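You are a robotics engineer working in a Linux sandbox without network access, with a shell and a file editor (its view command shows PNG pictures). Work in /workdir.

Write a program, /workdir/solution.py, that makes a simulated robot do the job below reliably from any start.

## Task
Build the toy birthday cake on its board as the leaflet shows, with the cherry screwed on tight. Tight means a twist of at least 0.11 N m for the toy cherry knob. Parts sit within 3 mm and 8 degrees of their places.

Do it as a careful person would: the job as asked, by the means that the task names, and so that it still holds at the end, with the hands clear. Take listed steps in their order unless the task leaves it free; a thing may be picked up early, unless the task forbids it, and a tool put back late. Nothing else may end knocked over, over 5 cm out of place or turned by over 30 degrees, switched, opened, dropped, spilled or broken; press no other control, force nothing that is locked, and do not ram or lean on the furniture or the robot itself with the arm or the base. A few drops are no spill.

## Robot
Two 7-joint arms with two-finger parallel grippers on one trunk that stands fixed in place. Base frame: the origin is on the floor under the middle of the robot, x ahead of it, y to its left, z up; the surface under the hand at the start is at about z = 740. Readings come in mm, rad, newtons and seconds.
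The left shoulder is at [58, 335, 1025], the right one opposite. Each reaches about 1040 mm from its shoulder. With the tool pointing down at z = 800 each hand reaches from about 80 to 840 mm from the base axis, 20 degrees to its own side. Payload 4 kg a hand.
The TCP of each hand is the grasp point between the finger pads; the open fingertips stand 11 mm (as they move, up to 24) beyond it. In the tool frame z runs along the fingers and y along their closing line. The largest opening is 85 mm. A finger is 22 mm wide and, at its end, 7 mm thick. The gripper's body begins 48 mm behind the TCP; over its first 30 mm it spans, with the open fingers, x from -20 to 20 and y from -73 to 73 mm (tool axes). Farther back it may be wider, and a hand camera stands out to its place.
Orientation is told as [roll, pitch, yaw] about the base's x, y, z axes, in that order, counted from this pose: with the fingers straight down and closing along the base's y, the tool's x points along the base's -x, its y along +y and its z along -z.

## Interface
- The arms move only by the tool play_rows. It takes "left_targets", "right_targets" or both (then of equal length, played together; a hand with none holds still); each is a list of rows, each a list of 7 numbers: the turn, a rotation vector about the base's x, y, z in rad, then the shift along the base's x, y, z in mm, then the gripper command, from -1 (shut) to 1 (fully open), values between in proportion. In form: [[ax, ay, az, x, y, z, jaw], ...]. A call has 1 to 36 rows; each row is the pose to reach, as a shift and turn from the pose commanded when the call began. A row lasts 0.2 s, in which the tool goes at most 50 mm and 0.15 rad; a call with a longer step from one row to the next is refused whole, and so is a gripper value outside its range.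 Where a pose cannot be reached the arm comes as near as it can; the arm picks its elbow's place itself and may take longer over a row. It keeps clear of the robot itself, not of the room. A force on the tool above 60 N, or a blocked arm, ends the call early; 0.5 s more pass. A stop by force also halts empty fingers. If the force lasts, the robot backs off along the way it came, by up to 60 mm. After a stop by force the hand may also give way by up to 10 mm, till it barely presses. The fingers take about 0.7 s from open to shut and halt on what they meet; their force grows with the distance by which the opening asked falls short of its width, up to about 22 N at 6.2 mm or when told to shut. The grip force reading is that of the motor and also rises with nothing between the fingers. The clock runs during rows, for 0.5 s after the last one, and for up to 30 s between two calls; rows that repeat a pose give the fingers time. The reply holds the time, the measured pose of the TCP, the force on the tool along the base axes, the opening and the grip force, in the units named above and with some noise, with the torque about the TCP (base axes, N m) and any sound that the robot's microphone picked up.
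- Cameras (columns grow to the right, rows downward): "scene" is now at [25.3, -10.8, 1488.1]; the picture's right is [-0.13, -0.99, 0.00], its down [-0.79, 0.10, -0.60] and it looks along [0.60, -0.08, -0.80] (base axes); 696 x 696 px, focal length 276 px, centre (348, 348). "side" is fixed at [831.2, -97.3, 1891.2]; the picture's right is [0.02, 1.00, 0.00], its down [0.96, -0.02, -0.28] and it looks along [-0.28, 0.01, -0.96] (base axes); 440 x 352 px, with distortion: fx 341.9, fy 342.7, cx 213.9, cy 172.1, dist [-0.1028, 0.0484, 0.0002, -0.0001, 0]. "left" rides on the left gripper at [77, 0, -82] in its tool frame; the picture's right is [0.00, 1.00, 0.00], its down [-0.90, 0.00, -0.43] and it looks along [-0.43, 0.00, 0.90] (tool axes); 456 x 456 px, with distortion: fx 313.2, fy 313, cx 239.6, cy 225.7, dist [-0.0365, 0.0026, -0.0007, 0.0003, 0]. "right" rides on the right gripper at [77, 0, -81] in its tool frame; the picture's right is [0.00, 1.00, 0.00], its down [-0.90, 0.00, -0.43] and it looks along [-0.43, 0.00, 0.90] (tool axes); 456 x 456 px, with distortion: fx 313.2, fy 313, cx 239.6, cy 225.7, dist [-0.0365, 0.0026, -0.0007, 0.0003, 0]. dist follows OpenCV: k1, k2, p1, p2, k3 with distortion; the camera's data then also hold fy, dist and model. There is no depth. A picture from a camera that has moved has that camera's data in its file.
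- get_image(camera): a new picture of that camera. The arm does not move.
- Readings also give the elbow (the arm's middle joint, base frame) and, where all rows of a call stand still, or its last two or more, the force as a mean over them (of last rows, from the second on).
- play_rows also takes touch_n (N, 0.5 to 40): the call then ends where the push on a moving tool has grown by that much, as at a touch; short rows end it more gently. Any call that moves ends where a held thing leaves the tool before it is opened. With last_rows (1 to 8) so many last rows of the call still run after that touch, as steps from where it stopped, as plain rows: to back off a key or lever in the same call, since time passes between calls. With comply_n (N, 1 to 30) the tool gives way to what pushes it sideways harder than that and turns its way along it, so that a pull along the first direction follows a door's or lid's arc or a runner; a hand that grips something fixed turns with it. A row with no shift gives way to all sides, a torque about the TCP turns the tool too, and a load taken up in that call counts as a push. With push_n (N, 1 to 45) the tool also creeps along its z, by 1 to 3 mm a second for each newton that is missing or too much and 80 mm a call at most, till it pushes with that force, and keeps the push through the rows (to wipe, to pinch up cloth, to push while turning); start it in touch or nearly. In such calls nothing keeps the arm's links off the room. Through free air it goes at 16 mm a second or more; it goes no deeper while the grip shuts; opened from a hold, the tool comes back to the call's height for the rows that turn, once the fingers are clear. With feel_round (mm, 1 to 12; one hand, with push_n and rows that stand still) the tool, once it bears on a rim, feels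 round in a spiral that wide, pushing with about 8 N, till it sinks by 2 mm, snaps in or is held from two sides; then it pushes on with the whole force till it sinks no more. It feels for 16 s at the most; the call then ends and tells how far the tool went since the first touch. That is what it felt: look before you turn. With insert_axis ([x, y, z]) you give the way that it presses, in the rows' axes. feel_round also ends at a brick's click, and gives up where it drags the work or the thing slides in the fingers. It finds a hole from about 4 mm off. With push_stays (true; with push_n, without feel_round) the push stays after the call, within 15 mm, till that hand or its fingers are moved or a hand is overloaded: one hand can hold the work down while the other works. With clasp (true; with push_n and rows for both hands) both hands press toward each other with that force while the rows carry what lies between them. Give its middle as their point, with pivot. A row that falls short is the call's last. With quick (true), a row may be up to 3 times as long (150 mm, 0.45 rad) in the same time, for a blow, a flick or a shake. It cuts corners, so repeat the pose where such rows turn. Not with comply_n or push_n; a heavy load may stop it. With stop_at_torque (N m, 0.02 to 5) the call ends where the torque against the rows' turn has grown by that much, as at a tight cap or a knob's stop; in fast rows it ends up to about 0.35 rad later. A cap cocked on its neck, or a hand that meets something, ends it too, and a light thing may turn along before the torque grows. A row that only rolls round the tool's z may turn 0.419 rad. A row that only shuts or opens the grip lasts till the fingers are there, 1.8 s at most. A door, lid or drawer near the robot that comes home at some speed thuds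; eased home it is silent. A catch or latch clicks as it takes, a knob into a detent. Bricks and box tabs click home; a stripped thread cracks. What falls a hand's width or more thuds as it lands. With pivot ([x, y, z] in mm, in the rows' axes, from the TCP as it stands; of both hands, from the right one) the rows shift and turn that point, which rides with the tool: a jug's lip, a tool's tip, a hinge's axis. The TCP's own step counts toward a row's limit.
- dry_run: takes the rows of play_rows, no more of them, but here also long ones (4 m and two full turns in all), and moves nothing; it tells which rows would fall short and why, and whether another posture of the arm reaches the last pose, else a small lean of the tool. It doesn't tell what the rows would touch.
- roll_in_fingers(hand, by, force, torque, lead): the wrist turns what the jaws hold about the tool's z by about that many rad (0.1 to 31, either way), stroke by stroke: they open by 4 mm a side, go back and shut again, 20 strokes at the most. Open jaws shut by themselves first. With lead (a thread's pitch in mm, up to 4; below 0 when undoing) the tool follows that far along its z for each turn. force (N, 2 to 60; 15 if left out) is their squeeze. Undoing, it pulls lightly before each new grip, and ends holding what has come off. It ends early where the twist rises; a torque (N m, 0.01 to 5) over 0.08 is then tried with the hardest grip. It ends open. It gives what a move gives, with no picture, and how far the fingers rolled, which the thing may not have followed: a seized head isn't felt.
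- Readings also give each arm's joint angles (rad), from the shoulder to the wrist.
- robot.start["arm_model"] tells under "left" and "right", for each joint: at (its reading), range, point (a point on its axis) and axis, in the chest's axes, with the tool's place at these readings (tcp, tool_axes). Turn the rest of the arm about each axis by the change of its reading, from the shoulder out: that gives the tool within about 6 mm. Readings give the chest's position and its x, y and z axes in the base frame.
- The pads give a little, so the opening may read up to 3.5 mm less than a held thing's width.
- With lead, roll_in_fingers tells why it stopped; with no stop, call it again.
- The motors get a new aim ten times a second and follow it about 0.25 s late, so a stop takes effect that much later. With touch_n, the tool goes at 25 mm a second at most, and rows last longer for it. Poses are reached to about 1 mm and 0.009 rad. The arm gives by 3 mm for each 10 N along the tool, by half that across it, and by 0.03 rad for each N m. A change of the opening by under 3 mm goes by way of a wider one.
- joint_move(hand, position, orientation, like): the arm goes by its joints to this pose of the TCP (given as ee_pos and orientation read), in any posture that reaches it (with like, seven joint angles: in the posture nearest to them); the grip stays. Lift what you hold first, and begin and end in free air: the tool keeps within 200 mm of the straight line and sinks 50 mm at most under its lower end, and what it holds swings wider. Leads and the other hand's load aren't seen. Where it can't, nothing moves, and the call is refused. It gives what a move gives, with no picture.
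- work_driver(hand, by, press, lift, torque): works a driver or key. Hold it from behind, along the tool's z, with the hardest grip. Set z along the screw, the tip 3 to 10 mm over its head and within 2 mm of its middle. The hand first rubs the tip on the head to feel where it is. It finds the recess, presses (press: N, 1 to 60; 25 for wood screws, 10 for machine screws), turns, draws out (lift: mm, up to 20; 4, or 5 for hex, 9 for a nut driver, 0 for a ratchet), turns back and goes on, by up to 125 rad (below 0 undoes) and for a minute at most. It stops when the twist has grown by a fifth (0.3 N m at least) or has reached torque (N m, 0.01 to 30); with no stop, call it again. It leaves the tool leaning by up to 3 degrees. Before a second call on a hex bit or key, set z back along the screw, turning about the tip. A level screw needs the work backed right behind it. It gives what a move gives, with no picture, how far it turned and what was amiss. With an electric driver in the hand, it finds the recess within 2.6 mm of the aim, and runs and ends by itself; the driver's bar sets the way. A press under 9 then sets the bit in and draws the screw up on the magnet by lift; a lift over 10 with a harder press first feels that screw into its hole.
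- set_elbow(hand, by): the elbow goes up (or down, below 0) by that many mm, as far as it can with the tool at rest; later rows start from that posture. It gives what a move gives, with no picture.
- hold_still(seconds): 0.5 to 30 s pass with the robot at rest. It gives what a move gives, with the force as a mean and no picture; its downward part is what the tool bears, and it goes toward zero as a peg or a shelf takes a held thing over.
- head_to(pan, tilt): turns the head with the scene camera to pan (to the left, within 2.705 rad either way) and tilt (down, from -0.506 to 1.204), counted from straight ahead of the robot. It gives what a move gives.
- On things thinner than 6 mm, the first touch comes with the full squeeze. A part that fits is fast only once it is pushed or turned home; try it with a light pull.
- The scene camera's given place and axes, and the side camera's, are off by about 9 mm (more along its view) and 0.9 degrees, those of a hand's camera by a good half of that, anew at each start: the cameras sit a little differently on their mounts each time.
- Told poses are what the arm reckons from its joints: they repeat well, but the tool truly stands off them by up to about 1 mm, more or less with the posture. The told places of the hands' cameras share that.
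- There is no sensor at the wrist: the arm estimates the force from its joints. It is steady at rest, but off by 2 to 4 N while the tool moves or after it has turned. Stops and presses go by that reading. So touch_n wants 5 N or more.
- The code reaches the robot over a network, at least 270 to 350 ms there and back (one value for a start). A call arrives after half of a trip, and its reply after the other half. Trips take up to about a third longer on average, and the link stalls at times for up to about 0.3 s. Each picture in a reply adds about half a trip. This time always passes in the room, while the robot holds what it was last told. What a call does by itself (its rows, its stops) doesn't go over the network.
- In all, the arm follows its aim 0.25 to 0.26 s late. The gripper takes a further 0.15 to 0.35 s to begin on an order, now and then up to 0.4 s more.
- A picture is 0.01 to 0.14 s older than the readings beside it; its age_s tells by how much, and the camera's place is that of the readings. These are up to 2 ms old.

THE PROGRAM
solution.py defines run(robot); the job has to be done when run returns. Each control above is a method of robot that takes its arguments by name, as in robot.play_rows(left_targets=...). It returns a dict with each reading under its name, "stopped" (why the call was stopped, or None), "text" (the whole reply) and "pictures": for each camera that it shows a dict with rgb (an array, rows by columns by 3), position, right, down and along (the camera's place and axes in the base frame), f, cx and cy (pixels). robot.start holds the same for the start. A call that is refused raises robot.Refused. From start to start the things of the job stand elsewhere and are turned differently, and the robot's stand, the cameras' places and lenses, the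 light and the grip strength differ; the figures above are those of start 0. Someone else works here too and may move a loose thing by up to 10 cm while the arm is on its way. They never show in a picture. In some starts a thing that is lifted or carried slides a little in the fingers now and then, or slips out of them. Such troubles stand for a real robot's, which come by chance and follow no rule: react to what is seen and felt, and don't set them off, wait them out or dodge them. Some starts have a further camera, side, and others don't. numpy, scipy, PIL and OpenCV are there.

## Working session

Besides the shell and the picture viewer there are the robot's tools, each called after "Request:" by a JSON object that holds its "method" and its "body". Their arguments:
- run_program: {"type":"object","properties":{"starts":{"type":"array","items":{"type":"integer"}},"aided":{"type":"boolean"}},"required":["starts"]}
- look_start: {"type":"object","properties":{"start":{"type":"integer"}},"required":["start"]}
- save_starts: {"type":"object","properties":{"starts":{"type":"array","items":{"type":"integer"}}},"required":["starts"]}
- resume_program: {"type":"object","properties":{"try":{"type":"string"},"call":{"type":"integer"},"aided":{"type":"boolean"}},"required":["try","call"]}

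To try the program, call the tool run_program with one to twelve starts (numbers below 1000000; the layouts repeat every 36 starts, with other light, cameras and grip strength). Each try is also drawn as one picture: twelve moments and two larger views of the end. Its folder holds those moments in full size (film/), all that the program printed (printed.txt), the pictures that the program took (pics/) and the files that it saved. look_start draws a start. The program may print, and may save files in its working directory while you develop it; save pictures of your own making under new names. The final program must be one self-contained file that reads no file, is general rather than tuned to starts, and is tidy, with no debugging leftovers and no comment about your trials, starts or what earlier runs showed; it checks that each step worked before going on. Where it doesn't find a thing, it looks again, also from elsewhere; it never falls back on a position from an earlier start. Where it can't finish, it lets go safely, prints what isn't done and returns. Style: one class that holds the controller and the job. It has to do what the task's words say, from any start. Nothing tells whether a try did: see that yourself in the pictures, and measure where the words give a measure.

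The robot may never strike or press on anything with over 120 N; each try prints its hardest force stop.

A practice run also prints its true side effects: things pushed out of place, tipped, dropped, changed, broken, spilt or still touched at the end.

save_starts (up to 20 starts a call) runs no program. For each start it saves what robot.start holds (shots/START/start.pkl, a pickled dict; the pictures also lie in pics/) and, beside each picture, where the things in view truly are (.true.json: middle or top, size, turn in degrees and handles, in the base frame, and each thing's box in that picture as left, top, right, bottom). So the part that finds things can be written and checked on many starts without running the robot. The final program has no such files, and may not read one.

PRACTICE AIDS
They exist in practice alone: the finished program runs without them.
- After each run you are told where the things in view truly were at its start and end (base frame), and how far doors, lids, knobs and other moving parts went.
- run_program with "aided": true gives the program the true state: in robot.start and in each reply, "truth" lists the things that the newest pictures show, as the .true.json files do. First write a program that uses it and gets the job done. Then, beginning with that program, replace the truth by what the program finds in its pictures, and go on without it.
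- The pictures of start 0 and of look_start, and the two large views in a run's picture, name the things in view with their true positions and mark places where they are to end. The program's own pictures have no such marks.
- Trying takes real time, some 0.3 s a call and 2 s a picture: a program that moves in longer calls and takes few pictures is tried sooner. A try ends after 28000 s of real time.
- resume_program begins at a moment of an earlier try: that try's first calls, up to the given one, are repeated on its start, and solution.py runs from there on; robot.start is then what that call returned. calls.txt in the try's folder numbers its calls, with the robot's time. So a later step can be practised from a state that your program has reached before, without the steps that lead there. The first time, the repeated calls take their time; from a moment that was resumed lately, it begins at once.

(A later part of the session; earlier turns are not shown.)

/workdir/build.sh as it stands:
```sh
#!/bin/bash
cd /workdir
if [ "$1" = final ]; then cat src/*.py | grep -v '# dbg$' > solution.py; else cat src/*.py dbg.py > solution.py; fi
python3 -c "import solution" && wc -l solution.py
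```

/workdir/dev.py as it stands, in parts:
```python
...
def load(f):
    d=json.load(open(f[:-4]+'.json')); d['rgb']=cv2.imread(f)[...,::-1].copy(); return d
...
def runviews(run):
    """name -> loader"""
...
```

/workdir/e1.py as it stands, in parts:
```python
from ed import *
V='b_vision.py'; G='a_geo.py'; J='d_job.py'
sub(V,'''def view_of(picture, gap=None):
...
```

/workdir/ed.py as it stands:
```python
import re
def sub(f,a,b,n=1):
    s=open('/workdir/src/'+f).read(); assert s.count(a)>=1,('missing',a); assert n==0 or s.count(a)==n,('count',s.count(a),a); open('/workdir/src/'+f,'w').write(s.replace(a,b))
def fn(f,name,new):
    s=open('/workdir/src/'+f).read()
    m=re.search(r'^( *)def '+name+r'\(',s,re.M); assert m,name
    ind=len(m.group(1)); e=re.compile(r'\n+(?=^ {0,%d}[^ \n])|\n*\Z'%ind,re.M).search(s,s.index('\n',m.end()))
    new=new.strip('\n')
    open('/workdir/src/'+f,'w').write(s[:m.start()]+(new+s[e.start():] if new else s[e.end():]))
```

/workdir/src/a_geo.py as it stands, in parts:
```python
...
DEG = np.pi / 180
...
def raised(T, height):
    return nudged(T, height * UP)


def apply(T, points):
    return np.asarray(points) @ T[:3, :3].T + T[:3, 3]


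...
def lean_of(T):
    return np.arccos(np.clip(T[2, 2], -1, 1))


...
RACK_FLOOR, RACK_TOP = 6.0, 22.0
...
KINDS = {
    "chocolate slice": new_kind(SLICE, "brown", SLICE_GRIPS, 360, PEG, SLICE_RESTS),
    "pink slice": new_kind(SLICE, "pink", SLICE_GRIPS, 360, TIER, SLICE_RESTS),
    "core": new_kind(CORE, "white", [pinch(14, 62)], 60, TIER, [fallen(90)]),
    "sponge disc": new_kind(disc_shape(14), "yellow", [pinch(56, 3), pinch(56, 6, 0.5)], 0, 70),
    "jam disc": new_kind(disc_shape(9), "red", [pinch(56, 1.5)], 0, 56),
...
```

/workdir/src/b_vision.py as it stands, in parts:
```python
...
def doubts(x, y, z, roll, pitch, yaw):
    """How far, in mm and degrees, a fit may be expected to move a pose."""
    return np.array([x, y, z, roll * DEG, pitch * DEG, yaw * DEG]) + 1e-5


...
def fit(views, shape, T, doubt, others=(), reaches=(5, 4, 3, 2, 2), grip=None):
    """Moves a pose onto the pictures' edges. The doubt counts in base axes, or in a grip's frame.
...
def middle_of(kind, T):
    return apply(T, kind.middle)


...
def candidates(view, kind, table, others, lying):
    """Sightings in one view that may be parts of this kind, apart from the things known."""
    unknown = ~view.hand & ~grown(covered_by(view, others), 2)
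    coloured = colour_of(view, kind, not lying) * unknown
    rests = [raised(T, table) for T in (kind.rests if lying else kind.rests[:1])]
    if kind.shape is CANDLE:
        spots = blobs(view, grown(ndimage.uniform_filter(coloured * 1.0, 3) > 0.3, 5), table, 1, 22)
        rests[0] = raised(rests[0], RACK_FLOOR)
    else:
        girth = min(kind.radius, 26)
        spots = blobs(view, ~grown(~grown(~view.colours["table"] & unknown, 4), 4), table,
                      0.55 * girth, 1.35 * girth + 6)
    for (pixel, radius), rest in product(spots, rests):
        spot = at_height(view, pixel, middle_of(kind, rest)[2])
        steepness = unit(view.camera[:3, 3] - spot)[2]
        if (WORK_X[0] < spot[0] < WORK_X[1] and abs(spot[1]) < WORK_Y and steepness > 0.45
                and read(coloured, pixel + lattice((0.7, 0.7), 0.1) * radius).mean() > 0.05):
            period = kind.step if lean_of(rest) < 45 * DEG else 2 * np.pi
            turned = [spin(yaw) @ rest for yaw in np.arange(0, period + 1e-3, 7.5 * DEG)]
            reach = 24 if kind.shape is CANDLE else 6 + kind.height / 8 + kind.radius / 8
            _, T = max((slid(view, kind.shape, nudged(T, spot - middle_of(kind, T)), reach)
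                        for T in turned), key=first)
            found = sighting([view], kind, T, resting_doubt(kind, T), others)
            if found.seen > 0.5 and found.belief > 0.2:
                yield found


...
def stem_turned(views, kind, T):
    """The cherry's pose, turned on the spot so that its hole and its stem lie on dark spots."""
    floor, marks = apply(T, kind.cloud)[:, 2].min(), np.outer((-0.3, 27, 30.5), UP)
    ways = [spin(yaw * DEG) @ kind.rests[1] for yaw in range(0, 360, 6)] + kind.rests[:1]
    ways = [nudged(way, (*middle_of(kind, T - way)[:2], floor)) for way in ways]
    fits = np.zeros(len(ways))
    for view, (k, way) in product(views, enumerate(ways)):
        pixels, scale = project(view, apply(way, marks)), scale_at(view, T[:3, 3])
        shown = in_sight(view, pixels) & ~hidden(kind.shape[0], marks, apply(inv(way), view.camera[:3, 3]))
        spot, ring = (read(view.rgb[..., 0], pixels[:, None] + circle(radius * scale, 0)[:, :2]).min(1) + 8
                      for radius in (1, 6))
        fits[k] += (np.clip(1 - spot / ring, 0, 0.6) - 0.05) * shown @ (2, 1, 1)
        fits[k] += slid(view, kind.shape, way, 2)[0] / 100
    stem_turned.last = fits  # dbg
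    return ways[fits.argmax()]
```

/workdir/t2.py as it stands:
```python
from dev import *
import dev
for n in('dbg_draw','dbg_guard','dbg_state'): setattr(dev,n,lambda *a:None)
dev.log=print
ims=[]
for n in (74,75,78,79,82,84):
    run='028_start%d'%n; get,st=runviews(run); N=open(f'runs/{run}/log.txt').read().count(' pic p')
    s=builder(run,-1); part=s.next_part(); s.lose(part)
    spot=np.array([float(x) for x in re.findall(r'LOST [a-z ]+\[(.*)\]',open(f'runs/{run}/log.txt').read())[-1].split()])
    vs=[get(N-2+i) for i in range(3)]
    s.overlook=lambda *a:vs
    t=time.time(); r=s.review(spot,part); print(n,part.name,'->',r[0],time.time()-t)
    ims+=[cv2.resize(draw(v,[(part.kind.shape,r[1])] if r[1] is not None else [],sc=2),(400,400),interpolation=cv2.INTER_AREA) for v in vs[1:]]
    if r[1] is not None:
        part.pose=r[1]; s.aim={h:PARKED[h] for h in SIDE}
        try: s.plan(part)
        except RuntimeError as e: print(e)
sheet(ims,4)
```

View /workdir/v/a.png

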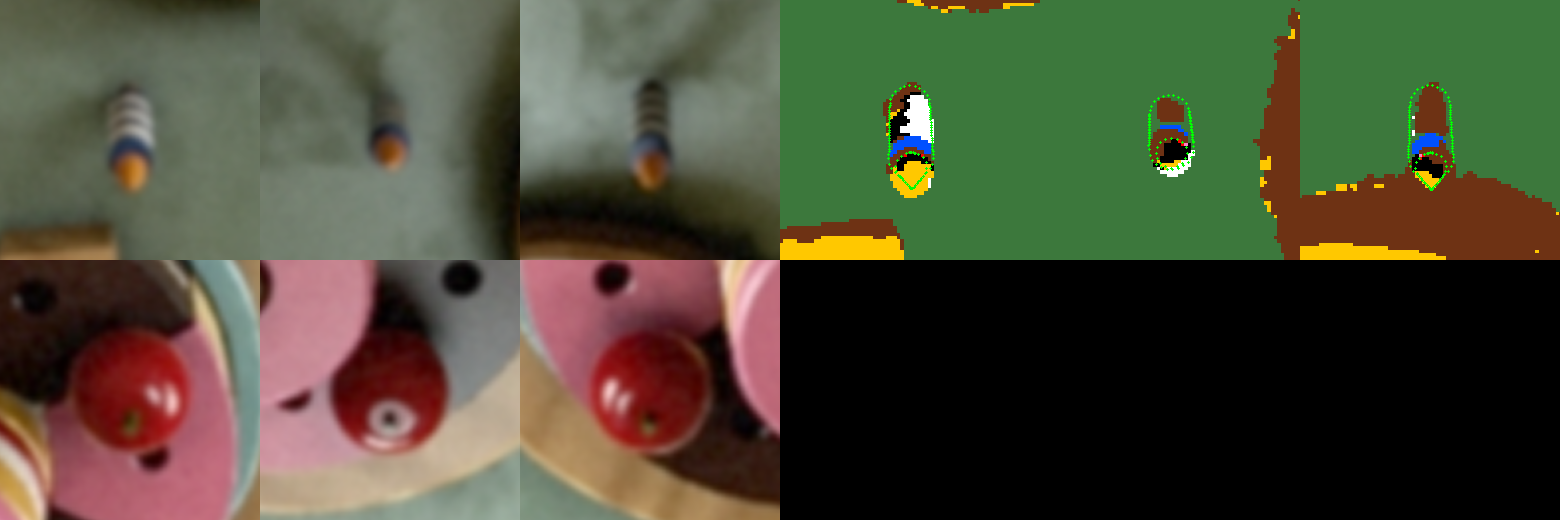

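```bash
cd /workdir && python3 - <<'E'
from ed import *
sub('b_vision.py','        rests[0] = raised(rests[0], RACK_FLOOR)\n','        rests = [raised(rests[0], RACK_FLOOR)] + (rests if lying else [])\n',1)
sub('b_vision.py','    return ways[fits.argmax()]\n','    return fit(views, kind.shape, ways[fits.argmax()], doubts(1, 1, 1.5, 0, 0, 2)).pose\n',1)
E
./build.sh; sed -i 's/for n in (74,75,78,79,82,84)/for n in (75,84)/' t2.py; OMP_NUM_THREADS=1 python3 t2.py; OMP_NUM_THREADS=1 python3 - <<'E'
from dev import *
kind=KINDS['cherry']
get,st=runviews('028_start83')
fits=pickle.load(open('runs/028_start83/fits.pkl','rb'))
for n0 in(58,64,68,79,85):
    T=[f for f in fits if f[0]==n0+3][0][3]
    A=stem_turned([get(n0+i) for i in range(3)],kind,T); print(apply(A,kind.cloud)[:,2].min()-st[0]['table'],lean_of(A)/DEG,middle_of(kind,A))
E
echo '{"p": [0.05,0.05,0.05,0.05,0.05,0.05,0.15,0.1,0.1,0.1,0.1,0.1,0.7,0.2,0.2,0.2,0.2,0.2,0.2], "r": [20, 280]}' > drops.json
```

```text
1859 solution.py
  LOST candle [731.22 427.23 745.7 ]
  found candle 0.37 3 [694.14 197.14 739.66] 0
  found candle 0.39 1 [693.68 196.62 739.83] 0
  NOTE review p138 0.00 [665.4  24.1 791.5] lean 0 | 0.41 [694.1 197.1 739.7] lean 0 | 0.47 [693.7 196.6 739.8] lean 0 | 0
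75 candle -> 0.46809585664096887 4.876053333282471
  plan 0.2 (direct 0.2) ('left', 0) 0 [693.68 196.62 739.83] pick 0.0 
  LOST cherry [ 405.16 -387.94  740.04]
  found cherry NONE
  NOTE review p56 0.20 [620.4 -49.9 870.8] lean 0 | 0.82 [596.8 -88.6 823.8] lean 122 | 0
84 cherry -> 0.8196033450712708 3.0503745079040527
  plan 0.0 (direct 0.0) ('right', 0) 0 [590.79 -96.88 804.3 ] pick 0.0 
-0.9962794546236182 110.00000008703199 [ 399.83 -202.72  753.66]
-0.9053607100138379 110.00000006001898 [471.95 186.86 753.75]
-1.0141936532505724 110.00000001907911 [484.15 162.18 753.64]
-1.5118780728170123 110.00000001784993 [510.5  122.25 753.14]
0.1748572000395825 0.0 [379.02 -46.43 752.32]
```

Request:
{"method": "run_program", "body": {"starts": [86,87,88,89,90,91,92,93,94,95,96,97]}}

```text
start 86: the program ran to its end; ended at 1398 s after 546 calls; force stops 0; side effects: none; picture: runs/029_start86/film.png
truly, at the start (base frame, mm): chocolate toy slice middle [482.0, 181.0, 758.0], turned -67.0 degrees; pink toy slice middle [383.0, -75.0, 758.0], turned 77.0 degrees; chocolate toy slice middle [646.0, 178.0, 758.0], turned 177.0 degrees; pink toy slice middle [711.0, -257.0, 758.0], turned 12.0 degrees; chocolate toy slice middle [643.0, 347.0, 758.0], turned 82.0 degrees; pink toy slice middle [497.0, 318.0, 758.0], turned -116.0 degrees; six-sided toy cake core middle [451.0, -488.0, 793.0], turned 110.0 degrees; toy sponge disc middle [539.0, -253.0, 747.0], turned 33.0 degrees; toy jam disc middle [434.0, -370.0, 744.0], turned 97.0 degrees; toy cream disc middle [679.0, -356.0, 744.0], turned 121.0 degrees; toy sponge disc middle [541.0, -411.0, 747.0], turned -30.0 degrees; toy icing disc middle [687.0, -494.0, 746.0], turned 152.0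 degrees; toy berry middle [773.0, 370.0, 761.0], turned -58.0 degrees; toy candle middle [733.0, 275.0, 783.0], turned -91.0 degrees; toy berry middle [563.0, 164.0, 761.0], turned 89.0 degrees; toy candle middle [731.0, 195.0, 783.0], turned -91.0 degrees
truly, at the end (base frame, mm): chocolate toy slice middle [575.0, -24.0, 788.0], turned 147.0 degrees; pink toy slice middle [620.0, 1.0, 788.0], turned 87.0 degrees; chocolate toy slice middle [620.0, -101.0, 788.0], turned -94.0 degrees; pink toy slice middle [664.0, -76.0, 788.0], turned -33.0 degrees; chocolate toy slice middle [664.0, -24.0, 788.0], turned 28.0 degrees; pink toy slice middle [575.0, -76.0, 788.0], turned -153.0 degrees; six-sided toy cake core middle [620.0, -50.0, 823.0], turned 29.0 degrees; toy sponge disc middle [620.0, -50.0, 813.0], turned 84.0 degrees; toy jam disc middle [620.0, -50.0, 824.0], turned 134.0 degrees; toy cream disc middle [620.0, -49.0, 833.0], turned 158.0 degrees; toy sponge disc middle [621.0, -49.0, 845.0], turned 15.0 degrees; toy icing disc middle [621.0, -50.0, 858.0], turned -156.0 degrees; toy berry middle [574.0, -23.0, 813.0], turned -104.0 degrees; toy candle middle [620.0, 3.0, 829.0], turned -122.0 degrees; toy berry middle [666.0, -23.0, 813.0], turned -134.0 degrees; toy candle middle [666.0, -77.0, 829.0], turned -106.0 degrees
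The pink slice slipped out of the fingers.
Looking for the pink slice.
The core slipped out of the fingers.
Looking for the core.
The candle slipped out of the fingers.
Looking for the candle.
The cake is built and the cherry is tight.

start 87: the program ran to its end; ended at 1474 s after 599 calls; force stops 0; side effects: none; picture: runs/029_start87/film.png
truly, at the start (base frame, mm): chocolate toy slice middle [478.0, 453.0, 758.0], turned 116.0 degrees; pink toy slice middle [511.0, -133.0, 758.0], turned 34.0 degrees; chocolate toy slice middle [877.0, 382.0, 758.0], turned 124.0 degrees; pink toy slice middle [620.0, -121.0, 758.0], turned 174.0 degrees; chocolate toy slice middle [505.0, 351.0, 758.0], turned -57.0 degrees; pink toy slice middle [719.0, 516.0, 758.0], turned 72.0 degrees; six-sided toy cake core middle [344.0, -255.0, 793.0], turned -57.0 degrees; toy sponge disc middle [633.0, -262.0, 747.0], turned -96.0 degrees; toy jam disc middle [555.0, -349.0, 744.0], turned -155.0 degrees; toy cream disc middle [769.0, -270.0, 744.0], turned 110.0 degrees; toy sponge disc middle [726.0, -118.0, 747.0], turned 11.0 degrees; toy icing disc middle [503.0, -252.0, 746.0], turned -4.0 degrees; toy berry middle [785.0, 259.0, 761.0], turned -68.0 degrees; toy candle middle [727.0, 368.0, 783.0], turned -91.0 degrees; toy berry middle [381.0, 115.0, 761.0], turned -62.0 degrees; toy candle middle [726.0, 288.0, 783.0], turned -91.0 degrees
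truly, at the end (base frame, mm): chocolate toy slice middle [576.0, 76.0, 788.0], turned 147.0 degrees; pink toy slice middle [576.0, 25.0, 788.0], turned -153.0 degrees; chocolate toy slice middle [620.0, 0.0, 788.0], turned -93.0 degrees; pink toy slice middle [620.0, 101.0, 788.0], turned 87.0 degrees; chocolate toy slice middle [665.0, 76.0, 788.0], turned 27.0 degrees; pink toy slice middle [664.0, 25.0, 788.0], turned -33.0 degrees; six-sided toy cake core middle [621.0, 51.0, 823.0], turned -33.0 degrees; toy sponge disc middle [621.0, 51.0, 845.0], turned 91.0 degrees; toy jam disc middle [621.0, 51.0, 824.0], turned -110.0 degrees; toy cream disc middle [621.0, 51.0, 833.0], turned 140.0 degrees; toy sponge disc middle [621.0, 51.0, 813.0], turned 27.0 degrees; toy icing disc middle [621.0, 51.0, 858.0], turned 12.0 degrees; toy berry middle [667.0, 77.0, 813.0], turned 58.0 degrees; toy candle middle [666.0, 24.0, 829.0], turned -121.0 degrees; toy berry middle [621.0, -2.0, 813.0], turned -62.0 degrees; toy candle middle [574.0, 23.0, 829.0], turned -120.0 degrees
Looking for the chocolate slice.
The sponge disc slipped out of the fingers.
Looking for the sponge disc.
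The cherry slipped out of the fingers.
Looking for the cherry.
The berry slipped out of the fingers.
Looking for the berry.
The berry slipped out of the fingers.
Looking for the berry.
The cake is built and the cherry is tight.

start 88: the program ran to its end; ended at 734 s after 323 calls; force stops 0; side effects: none; picture: runs/029_start88/film.png
truly, at the start (base frame, mm): chocolate toy slice middle [393.0, -4.0, 758.0], turned 12.0 degrees; pink toy slice middle [520.0, -248.0, 758.0], turned 9.0 degrees; chocolate toy slice middle [384.0, 135.0, 758.0], turned 40.0 degrees; pink toy slice middle [626.0, -225.0, 758.0], turned -178.0 degrees; chocolate toy slice middle [637.0, 201.0, 758.0], turned -90.0 degrees; pink toy slice middle [482.0, 219.0, 758.0], turned 15.0 degrees; six-sided toy cake core middle [468.0, -501.0, 793.0], turned 134.0 degrees; toy sponge disc middle [654.0, -369.0, 747.0], turned -114.0 degrees; toy jam disc middle [948.0, -254.0, 744.0], turned 80.0 degrees; toy cream disc middle [552.0, -401.0, 744.0], turned 19.0 degrees; toy sponge disc middle [698.0, -244.0, 747.0], turned 176.0 degrees; toy icing disc middle [590.0, -526.0, 746.0], turned -107.0 degrees; toy berry middle [680.0, 362.0, 761.0], turned 38.0 degrees; toy candle middle [725.0, 285.0, 783.0], turned -90.0 degrees; toy berry middle [554.0, 388.0, 761.0], turned 152.0 degrees; toy candle middle [725.0, 205.0, 783.0], turned -90.0 degrees
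truly, at the end (base frame, mm): chocolate toy slice middle [664.0, -24.0, 788.0], turned 30.0 degrees; pink toy slice middle [620.0, 1.0, 788.0], turned 90.0 degrees; chocolate toy slice middle [575.0, -24.0, 788.0], turned 150.0 degrees; pink toy slice middle [576.0, -75.0, 788.0], turned -150.0 degrees; chocolate toy slice middle [620.0, -101.0, 788.0], turned -90.0 degrees; pink toy slice middle [664.0, -75.0, 788.0], turned -30.0 degrees; six-sided toy cake core middle [620.0, -51.0, 823.0], turned -150.0 degrees; toy sponge disc middle [620.0, -51.0, 813.0], turned -70.0 degrees; toy jam disc middle [620.0, -51.0, 824.0], turned 52.0 degrees; toy cream disc middle [609.0, -109.0, 810.0], turned 54.0 degrees; toy sponge disc middle [718.0, -246.0, 747.0], turned 167.0 degrees; toy icing disc middle [590.0, -526.0, 746.0], turned -107.0 degrees; toy berry middle [680.0, 362.0, 761.0], turned 38.0 degrees; toy candle middle [725.0, 285.0, 783.0], turned -90.0 degrees; toy berry middle [554.0, 388.0, 761.0], turned 152.0 degrees; toy candle middle [725.0, 205.0, 783.0], turned -90.0 degrees
Looking for the chocolate slice.
The pink slice slipped out of the fingers.
Looking for the pink slice.
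The core slipped out of the fingers.
Looking for the core.
The cream disc slipped out of the fingers.
Looking for the cream disc.
Stopped: the cream disc lies out of reach
Not done: cream disc, sponge disc, icing disc, cherry, berry, berry, berry, candle, candle, candle

start 89: the program ran to its end; ended at 1550 s after 561 calls; force stops 0; side effects: none; picture: runs/029_start89/film.png
truly, at the start (base frame, mm): chocolate toy slice middle [326.0, 1.0, 758.0], turned -113.0 degrees; pink toy slice middle [423.0, -246.0, 758.0], turned -11.0 degrees; chocolate toy slice middle [621.0, 275.0, 758.0], turned -150.0 degrees; pink toy slice middle [638.0, -251.0, 758.0], turned -21.0 degrees; chocolate toy slice middle [616.0, 167.0, 758.0], turned 89.0 degrees; pink toy slice middle [518.0, 292.0, 758.0], turned 123.0 degrees; six-sided toy cake core middle [425.0, -362.0, 793.0], turned -174.0 degrees; toy sponge disc middle [533.0, -368.0, 747.0], turned -67.0 degrees; toy jam disc middle [894.0, -436.0, 744.0], turned 165.0 degrees; toy cream disc middle [741.0, -506.0, 744.0], turned -153.0 degrees; toy sponge disc middle [447.0, -125.0, 747.0], turned 75.0 degrees; toy icing disc middle [495.0, -471.0, 746.0], turned 7.0 degrees; toy berry middle [517.0, 137.0, 761.0], turned -144.0 degrees; toy candle middle [713.0, 283.0, 783.0], turned -94.0 degrees; toy berry middle [409.0, 74.0, 761.0], turned 97.0 degrees; toy candle middle [707.0, 203.0, 783.0], turned -94.0 degrees
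truly, at the end (base frame, mm): chocolate toy slice middle [576.0, -24.0, 788.0], turned 146.0 degrees; pink toy slice middle [620.0, 1.0, 788.0], turned 87.0 degrees; chocolate toy slice middle [664.0, -24.0, 788.0], turned 27.0 degrees; pink toy slice middle [664.0, -76.0, 788.0], turned -33.0 degrees; chocolate toy slice middle [620.0, -100.0, 788.0], turned -93.0 degrees; pink toy slice middle [576.0, -75.0, 788.0], turned -153.0 degrees; six-sided toy cake core middle [620.0, -50.0, 823.0], turned -151.0 degrees; toy sponge disc middle [620.0, -49.0, 813.0], turned -4.0 degrees; toy jam disc middle [620.0, -49.0, 824.0], turned -132.0 degrees; toy cream disc middle [620.0, -49.0, 833.0], turned -106.0 degrees; toy sponge disc middle [620.0, -50.0, 845.0], turned 78.0 degrees; toy icing disc middle [620.0, -50.0, 858.0], turned 56.0 degrees; toy berry middle [575.0, -23.0, 813.0], turned -160.0 degrees; toy candle middle [666.0, -76.0, 829.0], turned -133.0 degrees; toy berry middle [620.0, -102.0, 813.0], turned 67.0 degrees; toy candle middle [574.0, -77.0, 829.0], turned -125.0 degrees
Looking for the chocolate slice.
The chocolate slice slipped out of the fingers.
Looking for the chocolate slice.
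Looking for the pink slice.
Looking for the cherry.
The cake is built and the cherry is tight.

start 90: the program ran to its end; ended at 1741 s after 702 calls; force stops 0; side effects: none; picture: runs/029_start90/film.png
truly, at the start (base frame, mm): chocolate toy slice middle [408.0, -15.0, 758.0], turned 108.0 degrees; pink toy slice middle [510.0, -374.0, 758.0], turned 88.0 degrees; chocolate toy slice middle [816.0, 273.0, 758.0], turned -93.0 degrees; pink toy slice middle [613.0, -287.0, 758.0], turned -170.0 degrees; chocolate toy slice middle [514.0, 75.0, 758.0], turned 104.0 degrees; pink toy slice middle [523.0, 243.0, 758.0], turned 27.0 degrees; six-sided toy cake core middle [602.0, -572.0, 793.0], turned -20.0 degrees; toy sponge disc middle [725.0, -558.0, 747.0], turned 122.0 degrees; toy jam disc middle [409.0, -390.0, 744.0], turned 17.0 degrees; toy cream disc middle [714.0, -402.0, 744.0], turned -173.0 degrees; toy sponge disc middle [777.0, -267.0, 747.0], turned 15.0 degrees; toy icing disc middle [626.0, -468.0, 746.0], turned 145.0 degrees; toy berry middle [678.0, 125.0, 761.0], turned 134.0 degrees; toy candle middle [725.0, 235.0, 783.0], turned -90.0 degrees; toy berry middle [660.0, 314.0, 761.0], turned -64.0 degrees; toy candle middle [725.0, 155.0, 783.0], turned -90.0 degrees
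truly, at the end (base frame, mm): chocolate toy slice middle [664.0, -75.0, 788.0], turned 27.0 degrees; pink toy slice middle [620.0, -48.0, 788.0], turned 87.0 degrees; chocolate toy slice middle [620.0, -151.0, 788.0], turned -93.0 degrees; pink toy slice middle [664.0, -126.0, 788.0], turned -33.0 degrees; chocolate toy slice middle [575.0, -74.0, 788.0], turned 147.0 degrees; pink toy slice middle [575.0, -126.0, 788.0], turned -153.0 degrees; six-sided toy cake core middle [619.0, -99.0, 823.0], turned 29.0 degrees; toy sponge disc middle [620.0, -100.0, 813.0], turned 161.0 degrees; toy jam disc middle [619.0, -99.0, 824.0], turned 50.0 degrees; toy cream disc middle [619.0, -100.0, 833.0], turned -139.0 degrees; toy sponge disc middle [620.0, -100.0, 845.0], turned 33.0 degrees; toy icing disc middle [620.0, -99.0, 858.0], turned -120.0 degrees; toy berry middle [665.0, -74.0, 813.0], turned 165.0 degrees; toy candle middle [665.0, -126.0, 829.0], turned -8.0 degrees; toy berry middle [619.0, -153.0, 813.0], turned -25.0 degrees; toy candle middle [620.0, -46.0, 829.0], turned -96.0 degrees
Looking for the chocolate slice.
The pink slice slipped out of the fingers.
Looking for the pink slice.
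The core slipped out of the fingers.
Looking for the core.
The icing disc slipped out of the fingers.
Looking for the icing disc.
The cherry slipped out of the fingers.
Looking for the cherry.
Looking for the cherry.
Looking for the cherry.
The candle slipped out of the fingers.
Looking for the candle.
The cake is built and the cherry is tight.

start 91: the program ran to its end; ended at 1420 s after 533 calls; force stops 0; side effects: none; picture: runs/029_start91/film.png
truly, at the start (base frame, mm): chocolate toy slice middle [530.0, 129.0, 758.0], turned -93.0 degrees; pink toy slice middle [380.0, -74.0, 758.0], turned -171.0 degrees; chocolate toy slice middle [586.0, 339.0, 758.0], turned 4.0 degrees; pink toy slice middle [515.0, -229.0, 758.0], turned -112.0 degrees; chocolate toy slice middle [351.0, 252.0, 758.0], turned -25.0 degrees; pink toy slice middle [349.0, 58.0, 758.0], turned 25.0 degrees; six-sided toy cake core middle [569.0, -550.0, 793.0], turned 93.0 degrees; toy sponge disc middle [649.0, -245.0, 747.0], turned 101.0 degrees; toy jam disc middle [588.0, -336.0, 744.0], turned -76.0 degrees; toy cream disc middle [734.0, -332.0, 744.0], turned -117.0 degrees; toy sponge disc middle [730.0, -530.0, 747.0], turned -123.0 degrees; toy icing disc middle [847.0, -392.0, 746.0], turned -32.0 degrees; toy berry middle [702.0, 395.0, 761.0], turned 174.0 degrees; toy candle middle [709.0, 290.0, 783.0], turned -86.0 degrees; toy berry middle [440.0, 163.0, 761.0], turned 3.0 degrees; toy candle middle [715.0, 210.0, 783.0], turned -86.0 degrees
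truly, at the end (base frame, mm): chocolate toy slice middle [620.0, -101.0, 788.0], turned -94.0 degrees; pink toy slice middle [664.0, -76.0, 788.0], turned -33.0 degrees; chocolate toy slice middle [665.0, -25.0, 788.0], turned 26.0 degrees; pink toy slice middle [575.0, -76.0, 788.0], turned -154.0 degrees; chocolate toy slice middle [575.0, -25.0, 788.0], turned 147.0 degrees; pink toy slice middle [620.0, 1.0, 788.0], turned 87.0 degrees; six-sided toy cake core middle [619.0, -50.0, 823.0], turned -31.0 degrees; toy sponge disc middle [620.0, -50.0, 813.0], turned 136.0 degrees; toy jam disc middle [619.0, -50.0, 824.0], turned -41.0 degrees; toy cream disc middle [619.0, -50.0, 833.0], turned -82.0 degrees; toy sponge disc middle [619.0, -50.0, 845.0], turned -72.0 degrees; toy icing disc middle [619.0, -50.0, 858.0], turned 3.0 degrees; toy berry middle [667.0, -24.0, 813.0], turned 144.0 degrees; toy candle middle [620.0, 4.0, 829.0], turned -116.0 degrees; toy berry middle [574.0, -24.0, 813.0], turned -13.0 degrees; toy candle middle [573.0, -77.0, 829.0], turned -116.0 degrees
Looking for the chocolate slice.
The core slipped out of the fingers.
Looking for the core.
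The jam disc slipped out of the fingers.
Looking for the jam disc.
The cherry slipped out of the fingers.
Looking for the cherry.
The cake is built and the cherry is tight.

start 92: the program ran to its end; ended at 2360 s after 1016 calls; force stops 0; side effects: cake top2 on the floor; picture: runs/029_start92/film.png
truly, at the start (base frame, mm): chocolate toy slice middle [548.0, 163.0, 758.0], turned 101.0 degrees; pink toy slice middle [609.0, -191.0, 758.0], turned 0.0 degrees; chocolate toy slice middle [529.0, 399.0, 758.0], turned -76.0 degrees; pink toy slice middle [440.0, -40.0, 758.0], turned 7.0 degrees; chocolate toy slice middle [429.0, 70.0, 758.0], turned -113.0 degrees; pink toy slice middle [560.0, 289.0, 758.0], turned -83.0 degrees; six-sided toy cake core middle [584.0, -422.0, 793.0], turned -9.0 degrees; toy sponge disc middle [566.0, -297.0, 747.0], turned -35.0 degrees; toy jam disc middle [766.0, -231.0, 744.0], turned -127.0 degrees; toy cream disc middle [679.0, -406.0, 744.0], turned -89.0 degrees; toy sponge disc middle [660.0, -282.0, 747.0], turned 177.0 degrees; toy icing disc middle [796.0, -369.0, 746.0], turned 69.0 degrees; toy berry middle [446.0, 226.0, 761.0], turned 94.0 degrees; toy candle middle [764.0, 357.0, 783.0], turned -88.0 degrees; toy berry middle [945.0, 237.0, 761.0], turned 6.0 degrees; toy candle middle [766.0, 277.0, 783.0], turned -88.0 degrees
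truly, at the end (base frame, mm): chocolate toy slice middle [670.0, -51.0, 788.0], turned -93.0 degrees; pink toy slice middle [626.0, -25.0, 788.0], turned -153.0 degrees; chocolate toy slice middle [626.0, 26.0, 788.0], turned 147.0 degrees; pink toy slice middle [670.0, 52.0, 788.0], turned 86.0 degrees; chocolate toy slice middle [715.0, 26.0, 788.0], turned 26.0 degrees; pink toy slice middle [715.0, -26.0, 788.0], turned -33.0 degrees; six-sided toy cake core middle [671.0, 0.0, 823.0], turned 26.0 degrees; toy sponge disc middle [671.0, 0.0, 813.0], turned -13.0 degrees; toy jam disc middle [671.0, 0.0, 824.0], turned -100.0 degrees; toy cream disc middle [671.0, 0.0, 833.0], turned -51.0 degrees; toy sponge disc middle [671.0, 0.0, 845.0], turned -163.0 degrees; toy icing disc middle [671.0, 0.0, 858.0], turned 100.0 degrees; toy berry middle [717.0, 27.0, 813.0], turned 179.0 degrees; toy candle middle [764.0, 357.0, 783.0], turned -88.0 degrees; toy berry middle [1021.0, -62.0, 11.0], turned -6.0 degrees; toy candle middle [766.0, 277.0, 783.0], turned -88.0 degrees
The jam disc slipped out of the fingers.
Looking for the jam disc.
The sponge disc slipped out of the fingers.
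Looking for the sponge disc.
The berry slipped out of the fingers.
Looking for the berry.
Looking for the berry.
Looking for the berry.
Looking for the berry.
Looking for the berry.
Stopped: debug guard
Not done: berry, berry, candle, candle, candle

start 93: the program ran to its end; ended at 1755 s after 690 calls; force stops 0; side effects: none; picture: runs/029_start93/film.png
truly, at the start (base frame, mm): chocolate toy slice middle [631.0, 367.0, 758.0], turned -102.0 degrees; pink toy slice middle [409.0, -321.0, 758.0], turned -111.0 degrees; chocolate toy slice middle [410.0, 63.0, 758.0], turned 31.0 degrees; pink toy slice middle [427.0, -68.0, 758.0], turned 159.0 degrees; chocolate toy slice middle [604.0, 165.0, 758.0], turned 6.0 degrees; pink toy slice middle [437.0, 180.0, 758.0], turned -28.0 degrees; six-sided toy cake core middle [525.0, -446.0, 793.0], turned -78.0 degrees; toy sponge disc middle [660.0, -440.0, 747.0], turned 43.0 degrees; toy jam disc middle [682.0, -331.0, 744.0], turned 70.0 degrees; toy cream disc middle [554.0, -295.0, 744.0], turned 138.0 degrees; toy sponge disc middle [385.0, -159.0, 747.0], turned 89.0 degrees; toy icing disc middle [743.0, -218.0, 746.0], turned 84.0 degrees; toy berry middle [837.0, 198.0, 761.0], turned -32.0 degrees; toy candle middle [725.0, 285.0, 783.0], turned -90.0 degrees; toy berry middle [549.0, 239.0, 761.0], turned 51.0 degrees; toy candle middle [725.0, 205.0, 783.0], turned -90.0 degrees
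truly, at the end (base frame, mm): chocolate toy slice middle [664.0, -24.0, 788.0], turned 27.0 degrees; pink toy slice middle [665.0, -75.0, 788.0], turned -33.0 degrees; chocolate toy slice middle [620.0, -101.0, 788.0], turned -93.0 degrees; pink toy slice middle [621.0, 1.0, 788.0], turned 86.0 degrees; chocolate toy slice middle [576.0, -24.0, 788.0], turned 147.0 degrees; pink toy slice middle [576.0, -75.0, 788.0], turned -153.0 degrees; six-sided toy cake core middle [621.0, -50.0, 823.0], turned -32.0 degrees; toy sponge disc middle [621.0, -49.0, 813.0], turned 75.0 degrees; toy jam disc middle [621.0, -49.0, 824.0], turned 100.0 degrees; toy cream disc middle [621.0, -50.0, 833.0], turned 177.0 degrees; toy sponge disc middle [621.0, -50.0, 845.0], turned 90.0 degrees; toy icing disc middle [621.0, -50.0, 858.0], turned 100.0 degrees; toy berry middle [574.0, -23.0, 813.0], turned -54.0 degrees; toy candle middle [574.0, -76.0, 829.0], turned -120.0 degrees; toy berry middle [666.0, -24.0, 813.0], turned 46.0 degrees; toy candle middle [621.0, 3.0, 829.0], turned -105.0 degrees
The chocolate slice slipped out of the fingers.
Looking for the chocolate slice.
Looking for the pink slice.
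The pink slice slipped out of the fingers.
Looking for the pink slice.
The cream disc slipped out of the fingers.
Looking for the cream disc.
Looking for the cherry.
The berry slipped out of the fingers.
Looking for the berry.
The cake is built and the cherry is tight.

start 94: the program ran to its end; ended at 1642 s after 648 calls; force stops 0; side effects: none; picture: runs/029_start94/film.png
truly, at the start (base frame, mm): chocolate toy slice middle [547.0, 112.0, 758.0], turned 16.0 degrees; pink toy slice middle [329.0, -151.0, 758.0], turned 79.0 degrees; chocolate toy slice middle [655.0, 168.0, 758.0], turned -142.0 degrees; pink toy slice middle [440.0, -111.0, 758.0], turned 32.0 degrees; chocolate toy slice middle [641.0, 312.0, 758.0], turned -17.0 degrees; pink toy slice middle [437.0, 185.0, 758.0], turned -12.0 degrees; six-sided toy cake core middle [327.0, -292.0, 793.0], turned 126.0 degrees; toy sponge disc middle [721.0, -357.0, 747.0], turned 0.0 degrees; toy jam disc middle [367.0, -482.0, 744.0], turned -1.0 degrees; toy cream disc middle [659.0, -501.0, 744.0], turned -80.0 degrees; toy sponge disc middle [621.0, -315.0, 747.0], turned 110.0 degrees; toy icing disc middle [917.0, -364.0, 746.0], turned 118.0 degrees; toy berry middle [513.0, 192.0, 761.0], turned -109.0 degrees; toy candle middle [736.0, 248.0, 783.0], turned -88.0 degrees; toy berry middle [472.0, 19.0, 761.0], turned 153.0 degrees; toy candle middle [739.0, 168.0, 783.0], turned -88.0 degrees
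truly, at the end (base frame, mm): chocolate toy slice middle [665.0, -75.0, 788.0], turned 30.0 degrees; pink toy slice middle [665.0, -125.0, 788.0], turned -30.0 degrees; chocolate toy slice middle [621.0, -151.0, 788.0], turned -90.0 degrees; pink toy slice middle [576.0, -126.0, 788.0], turned -150.0 degrees; chocolate toy slice middle [576.0, -75.0, 788.0], turned 150.0 degrees; pink toy slice middle [620.0, -49.0, 788.0], turned 90.0 degrees; six-sided toy cake core middle [621.0, -100.0, 823.0], turned 150.0 degrees; toy sponge disc middle [621.0, -99.0, 813.0], turned 30.0 degrees; toy jam disc middle [621.0, -99.0, 824.0], turned 60.0 degrees; toy cream disc middle [621.0, -100.0, 833.0], turned -42.0 degrees; toy sponge disc middle [621.0, -100.0, 845.0], turned 132.0 degrees; toy icing disc middle [621.0, -99.0, 858.0], turned 170.0 degrees; toy berry middle [535.0, 33.0, 751.0], turned -49.0 degrees; toy candle middle [736.0, 248.0, 783.0], turned -88.0 degrees; toy berry middle [321.0, 140.0, 752.0], turned -68.0 degrees; toy candle middle [739.0, 168.0, 783.0], turned -88.0 degrees
The chocolate slice slipped out of the fingers.
Looking for the chocolate slice.
Looking for the chocolate slice.
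Looking for the chocolate slice.
Looking for the cherry.
The cherry slipped out of the fingers.
Looking for the cherry.
Looking for the cherry.
Looking for the cherry.
Looking for the cherry.
Looking for the cherry.
Looking for the cherry.
Looking for the cherry.
Looking for the cherry.
Stopped: debug guard
Not done: cherry, berry, berry, berry, candle, candle, candle

start 95: the program ran to its end; ended at 1401 s after 549 calls; force stops 0; side effects: none; picture: runs/029_start95/film.png
truly, at the start (base frame, mm): chocolate toy slice middle [467.0, -108.0, 758.0], turned 66.0 degrees; pink toy slice middle [681.0, -231.0, 758.0], turned -23.0 degrees; chocolate toy slice middle [422.0, 72.0, 758.0], turned 32.0 degrees; pink toy slice middle [536.0, -309.0, 758.0], turned 45.0 degrees; chocolate toy slice middle [561.0, 146.0, 758.0], turned 101.0 degrees; pink toy slice middle [633.0, 246.0, 758.0], turned -1.0 degrees; six-sided toy cake core middle [385.0, -308.0, 793.0], turned 14.0 degrees; toy sponge disc middle [741.0, -491.0, 747.0], turned 67.0 degrees; toy jam disc middle [757.0, -404.0, 744.0], turned -104.0 degrees; toy cream disc middle [901.0, -361.0, 744.0], turned -151.0 degrees; toy sponge disc middle [780.0, -269.0, 747.0], turned -85.0 degrees; toy icing disc middle [574.0, -503.0, 746.0], turned 114.0 degrees; toy berry middle [517.0, 208.0, 761.0], turned 16.0 degrees; toy candle middle [771.0, 318.0, 783.0], turned -85.0 degrees; toy berry middle [883.0, 356.0, 761.0], turned 85.0 degrees; toy candle middle [778.0, 238.0, 783.0], turned -85.0 degrees
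truly, at the end (base frame, mm): chocolate toy slice middle [626.0, -24.0, 788.0], turned 146.0 degrees; pink toy slice middle [715.0, -75.0, 788.0], turned -33.0 degrees; chocolate toy slice middle [670.0, -101.0, 788.0], turned -93.0 degrees; pink toy slice middle [626.0, -76.0, 788.0], turned -153.0 degrees; chocolate toy slice middle [714.0, -24.0, 788.0], turned 27.0 degrees; pink toy slice middle [670.0, 1.0, 788.0], turned 87.0 degrees; six-sided toy cake core middle [670.0, -50.0, 823.0], turned 30.0 degrees; toy sponge disc middle [670.0, -50.0, 813.0], turned 124.0 degrees; toy jam disc middle [670.0, -50.0, 824.0], turned -56.0 degrees; toy cream disc middle [670.0, -50.0, 833.0], turned -109.0 degrees; toy sponge disc middle [670.0, -50.0, 845.0], turned -46.0 degrees; toy icing disc middle [670.0, -50.0, 858.0], turned 164.0 degrees; toy berry middle [716.0, -23.0, 813.0], turned -14.0 degrees; toy candle middle [671.0, 3.0, 829.0], turned -132.0 degrees; toy berry middle [624.0, -22.0, 813.0], turned 53.0 degrees; toy candle middle [624.0, -76.0, 829.0], turned -71.0 degrees
Looking for the pink slice.
The sponge disc slipped out of the fingers.
Looking for the sponge disc.
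Looking for the sponge disc.
The jam disc slipped out of the fingers.
Looking for the jam disc.
The cake is built and the cherry is tight.

start 96: the program ran to its end; ended at 1352 s after 531 calls; force stops 0; side effects: none; picture: runs/029_start96/film.png
truly, at the start (base frame, mm): chocolate toy slice middle [631.0, 382.0, 758.0], turned 15.0 degrees; pink toy slice middle [409.0, 30.0, 758.0], turned -17.0 degrees; chocolate toy slice middle [494.0, 141.0, 758.0], turned 173.0 degrees; pink toy slice middle [659.0, -428.0, 758.0], turned -56.0 degrees; chocolate toy slice middle [591.0, 190.0, 758.0], turned 9.0 degrees; pink toy slice middle [445.0, 287.0, 758.0], turned -98.0 degrees; six-sided toy cake core middle [559.0, -532.0, 793.0], turned 14.0 degrees; toy sponge disc middle [450.0, -145.0, 747.0], turned -146.0 degrees; toy jam disc middle [480.0, -423.0, 744.0], turned -33.0 degrees; toy cream disc middle [537.0, -268.0, 744.0], turned -172.0 degrees; toy sponge disc middle [755.0, -295.0, 747.0], turned -103.0 degrees; toy icing disc middle [635.0, -236.0, 746.0], turned -73.0 degrees; toy berry middle [618.0, 308.0, 761.0], turned 8.0 degrees; toy candle middle [738.0, 295.0, 783.0], turned -80.0 degrees; toy berry middle [665.0, 154.0, 761.0], turned -171.0 degrees; toy candle middle [752.0, 217.0, 783.0], turned -80.0 degrees
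truly, at the end (base frame, mm): chocolate toy slice middle [620.0, -101.0, 788.0], turned -94.0 degrees; pink toy slice middle [575.0, -76.0, 788.0], turned -154.0 degrees; chocolate toy slice middle [664.0, -24.0, 788.0], turned 27.0 degrees; pink toy slice middle [620.0, 1.0, 788.0], turned 86.0 degrees; chocolate toy slice middle [576.0, -24.0, 788.0], turned 146.0 degrees; pink toy slice middle [664.0, -76.0, 788.0], turned -33.0 degrees; six-sided toy cake core middle [620.0, -50.0, 823.0], turned 89.0 degrees; toy sponge disc middle [620.0, -50.0, 845.0], turned -141.0 degrees; toy jam disc middle [620.0, -50.0, 824.0], turned 10.0 degrees; toy cream disc middle [620.0, -50.0, 833.0], turned -144.0 degrees; toy sponge disc middle [620.0, -50.0, 813.0], turned -84.0 degrees; toy icing disc middle [620.0, -50.0, 858.0], turned -53.0 degrees; toy berry middle [666.0, -23.0, 813.0], turned -22.0 degrees; toy candle middle [666.0, -77.0, 829.0], turned 36.0 degrees; toy berry middle [574.0, -23.0, 813.0], turned 173.0 degrees; toy candle middle [621.0, 4.0, 829.0], turned -110.0 degrees
The cherry slipped out of the fingers.
Looking for the cherry.
The candle slipped out of the fingers.
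Looking for the candle.
The cake is built and the cherry is tight.

start 97: the program ran to its end; ended at 1855 s after 736 calls; force stops 0; side effects: none; picture: runs/029_start97/film.png
truly, at the start (base frame, mm): chocolate toy slice middle [606.0, 273.0, 758.0], turned 107.0 degrees; pink toy slice middle [630.0, -238.0, 758.0], turned 39.0 degrees; chocolate toy slice middle [368.0, -10.0, 758.0], turned 162.0 degrees; pink toy slice middle [546.0, -352.0, 758.0], turned 169.0 degrees; chocolate toy slice middle [569.0, 122.0, 758.0], turned 89.0 degrees; pink toy slice middle [464.0, 101.0, 758.0], turned -179.0 degrees; six-sided toy cake core middle [426.0, -139.0, 793.0], turned 7.0 degrees; toy sponge disc middle [478.0, -493.0, 747.0], turned 135.0 degrees; toy jam disc middle [447.0, -344.0, 744.0], turned -99.0 degrees; toy cream disc middle [663.0, -351.0, 744.0], turned -66.0 degrees; toy sponge disc middle [757.0, -352.0, 747.0], turned 51.0 degrees; toy icing disc middle [684.0, -504.0, 746.0], turned 90.0 degrees; toy berry middle [836.0, 346.0, 761.0], turned -99.0 degrees; toy candle middle [725.0, 285.0, 783.0], turned -90.0 degrees; toy berry middle [663.0, 115.0, 761.0], turned -77.0 degrees; toy candle middle [725.0, 205.0, 783.0], turned -90.0 degrees
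truly, at the end (base frame, mm): chocolate toy slice middle [620.0, -101.0, 788.0], turned -94.0 degrees; pink toy slice middle [620.0, 1.0, 788.0], turned 87.0 degrees; chocolate toy slice middle [575.0, -24.0, 788.0], turned 147.0 degrees; pink toy slice middle [576.0, -76.0, 788.0], turned -153.0 degrees; chocolate toy slice middle [665.0, -25.0, 788.0], turned 26.0 degrees; pink toy slice middle [664.0, -76.0, 788.0], turned -34.0 degrees; six-sided toy cake core middle [620.0, -51.0, 823.0], turned 28.0 degrees; toy sponge disc middle [620.0, -50.0, 845.0], turned -177.0 degrees; toy jam disc middle [620.0, -51.0, 824.0], turned -66.0 degrees; toy cream disc middle [620.0, -50.0, 833.0], turned -33.0 degrees; toy sponge disc middle [620.0, -51.0, 813.0], turned 76.0 degrees; toy icing disc middle [620.0, -51.0, 858.0], turned 138.0 degrees; toy berry middle [573.0, -24.0, 813.0], turned -137.0 degrees; toy candle middle [620.0, 3.0, 829.0], turned -120.0 degrees; toy berry middle [620.0, -104.0, 813.0], turned -61.0 degrees; toy candle middle [666.0, -77.0, 829.0], turned -120.0 degrees
Looking for the chocolate slice.
The chocolate slice slipped out of the fingers.
Looking for the chocolate slice.
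The cherry slipped out of the fingers.
Looking for the cherry.
Looking for the cherry.
Looking for the cherry.
Looking for the cherry.
The candle slipped out of the fingers.
Looking for the candle.
The cake is built and the cherry is tight.
```

```bash
cd /workdir && cp -r src old/src_029; f(){ grep -v '^      ' runs/029_start$1/log.txt | grep -v "rolled\|host\|  board" | cut -c1-165; }; echo "## 88"; f 88 | tail -9; echo "## 92"; f 92 | awk '/DROPPED/{n++} n>=3' | head -70
```

```text
## 88
===== cream disc 662.6
  plan 0.0 (direct 0.0) ('right', 0) 0 [ 551.5 -401.2  740.3] pick 0.0 
  astray True [-0.55, 0.24, -1.02, -0.03, 0.7, 0.2, -0.57]
  confirm p56 sup 0.79 bel 0.75 seen 1.00 [ 0.4  0.4 -0. ]
  NOTE emulated drop at 59 mm [ 608.7 -109.2  918. ]
  DROPPED
  LOST cream disc [ 608.7 -109.2  918. ]
  found cream disc NONE
  NOTE review p57 0.06 [619.7 -49.8 829.3] lean 0 | 0.71 [ 604.9 -107.9  798.7] lean 132 | 132
## 92
  DROPPED
  LOST berry [909.1 209.7 921.7]
  found berry NONE
  found berry NONE
  NOTE review p66 0.00 [715.8  26.4 792.5] lean 0 | False
  found berry NONE
  found berry NONE
  found berry NONE
  found berry NONE
  NOTE review p79 0.00 [715.8  26.6 792.5] lean 0 | False
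  astray True [0.13, 0.03, 0.94, 0.03, -0.84, -0.01, 0.16]
  found berry NONE
  found berry NONE
  NOTE review p82 0.00 [715.8  26.4 792.5] lean 0 | False
  LOST berry [445.4 224.6 740.4]
  LOST berry [653.9 162.6 740.4]
  LOST candle [769.1 197.4 745.9]
  LOST candle [764.1 356.7 746.5]
  LOST candle [765.3 277.1 745.9]
  found berry 0.51 1 [469.9 223.  755.4] 102
  found berry NONE
  found berry 0.59 3 [652.7 162.8 740.5] 0
  found candle 0.69 3 [767.7 196.7 746.2] 0
  found candle 0.49 3 [765.2 276.4 746.3] 0
  found candle 0.55 4 [762.8 356.9 745.6] 0
  found berry 0.43 3 [444.4 225.7 740.5] 0
  found berry NONE
  found berry NONE
  found berry 0.57 1 [444.7 225.8 740.5] 0
  NOTE review p95 0.00 [715.9  26.4 792.5] lean 0 | 0.48 [444.4 225.7 740.5] lean 0 | 0.57 [438.6 226.8 745.5] lean 22 | 22
  found berry NONE
  found berry NONE
  NOTE review p98 0.06 [716.   26.6 792.5] lean 0 | False
  plan 3.0 (direct 3.0) ('left', 0) -7 [438.6 226.8 745.5] pick 0.7 
  confirm p101 sup 0.79 bel 0.76 seen 0.70 [ 1.5 -0.  -0. ]
  setting 2.3
  hold p102 0.64 [0.  0.2 0. ] 0.0 0.65 [0.1 0.2 0.6] -4.7 
  left 17.0 SNAG [0.5 0. ]
  left 16.4 SNAG [1.8 0. ]
  left 17.4 SNAG [-0.8  0. ]
  left 16.8 SNAG [0.5 1.3]
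  left 17.2 SNAG [ 0.5 -1.3]
  left 15.8 SNAG [3.3 0. ]
  left 17.5 SNAG [-2.3  0. ]
  NOTE board 0.58 [669.8   0.1 740.4] 29.4 0.58 [669.7   0.1 740.4] 29.3
  setting 2.1
  hold p105 0.62 [0.4 0.2 0. ] 0.0 0.76 [ 1.6 -0.  -3.2] 28.7 
  left 17.1 SNAG [0.5 0. ]
  left 16.6 SNAG [1.8 0. ]
  left 17.4 SNAG [-0.8  0. ]
  left 17.2 SNAG [0.5 1.3]
  left 17.2 SNAG [ 0.5 -1.3]
  left 15.5 SNAG [3.3 0. ]
  left 17.4 SNAG [-2.3  0. ]
  NOTE board 0.60 [669.8   0.1 740.4] 29.3 0.60 [669.8   0.1 740.3] 29.3
  setting 2.1
  hold p108 0.54 [-0.2  0.2 -0. ] -0.0 0.60 [0.1 0.2 2. ] 4.2 
  left 17.6 SNAG [0.5 0. ]
  left 17.4 SNAG [1.8 0. ]
  left 17.6 SNAG [-0.8  0. ]
  left 17.4 SNAG [0.5 1.3]
  left 17.6 SNAG [ 0.5 -1.3]
  left 17.0 SNAG [3.3 0. ]
  left 17.7 SNAG [-2.3  0. ]
  NOTE board 0.59 [669.7   0.1 740.3] 29.2 0.59 [669.7   0.  740.3] 29.2
  hold p111 0.63 [-0.3  0.   0. ] 0.0 0.73 [ 1.  -0.2 -2.5] 8.0 
  LOST berry [440.6 -80.5 740.5]
  astray True [-0.38, 0.15, -0.92, -0.01, 0.61, 0.11, -0.37]
  found berry 0.57 3 [432.6 -75.3 756.3] 104
  found berry 0.42 1 [431.3 -75.9 755.2] 104
```

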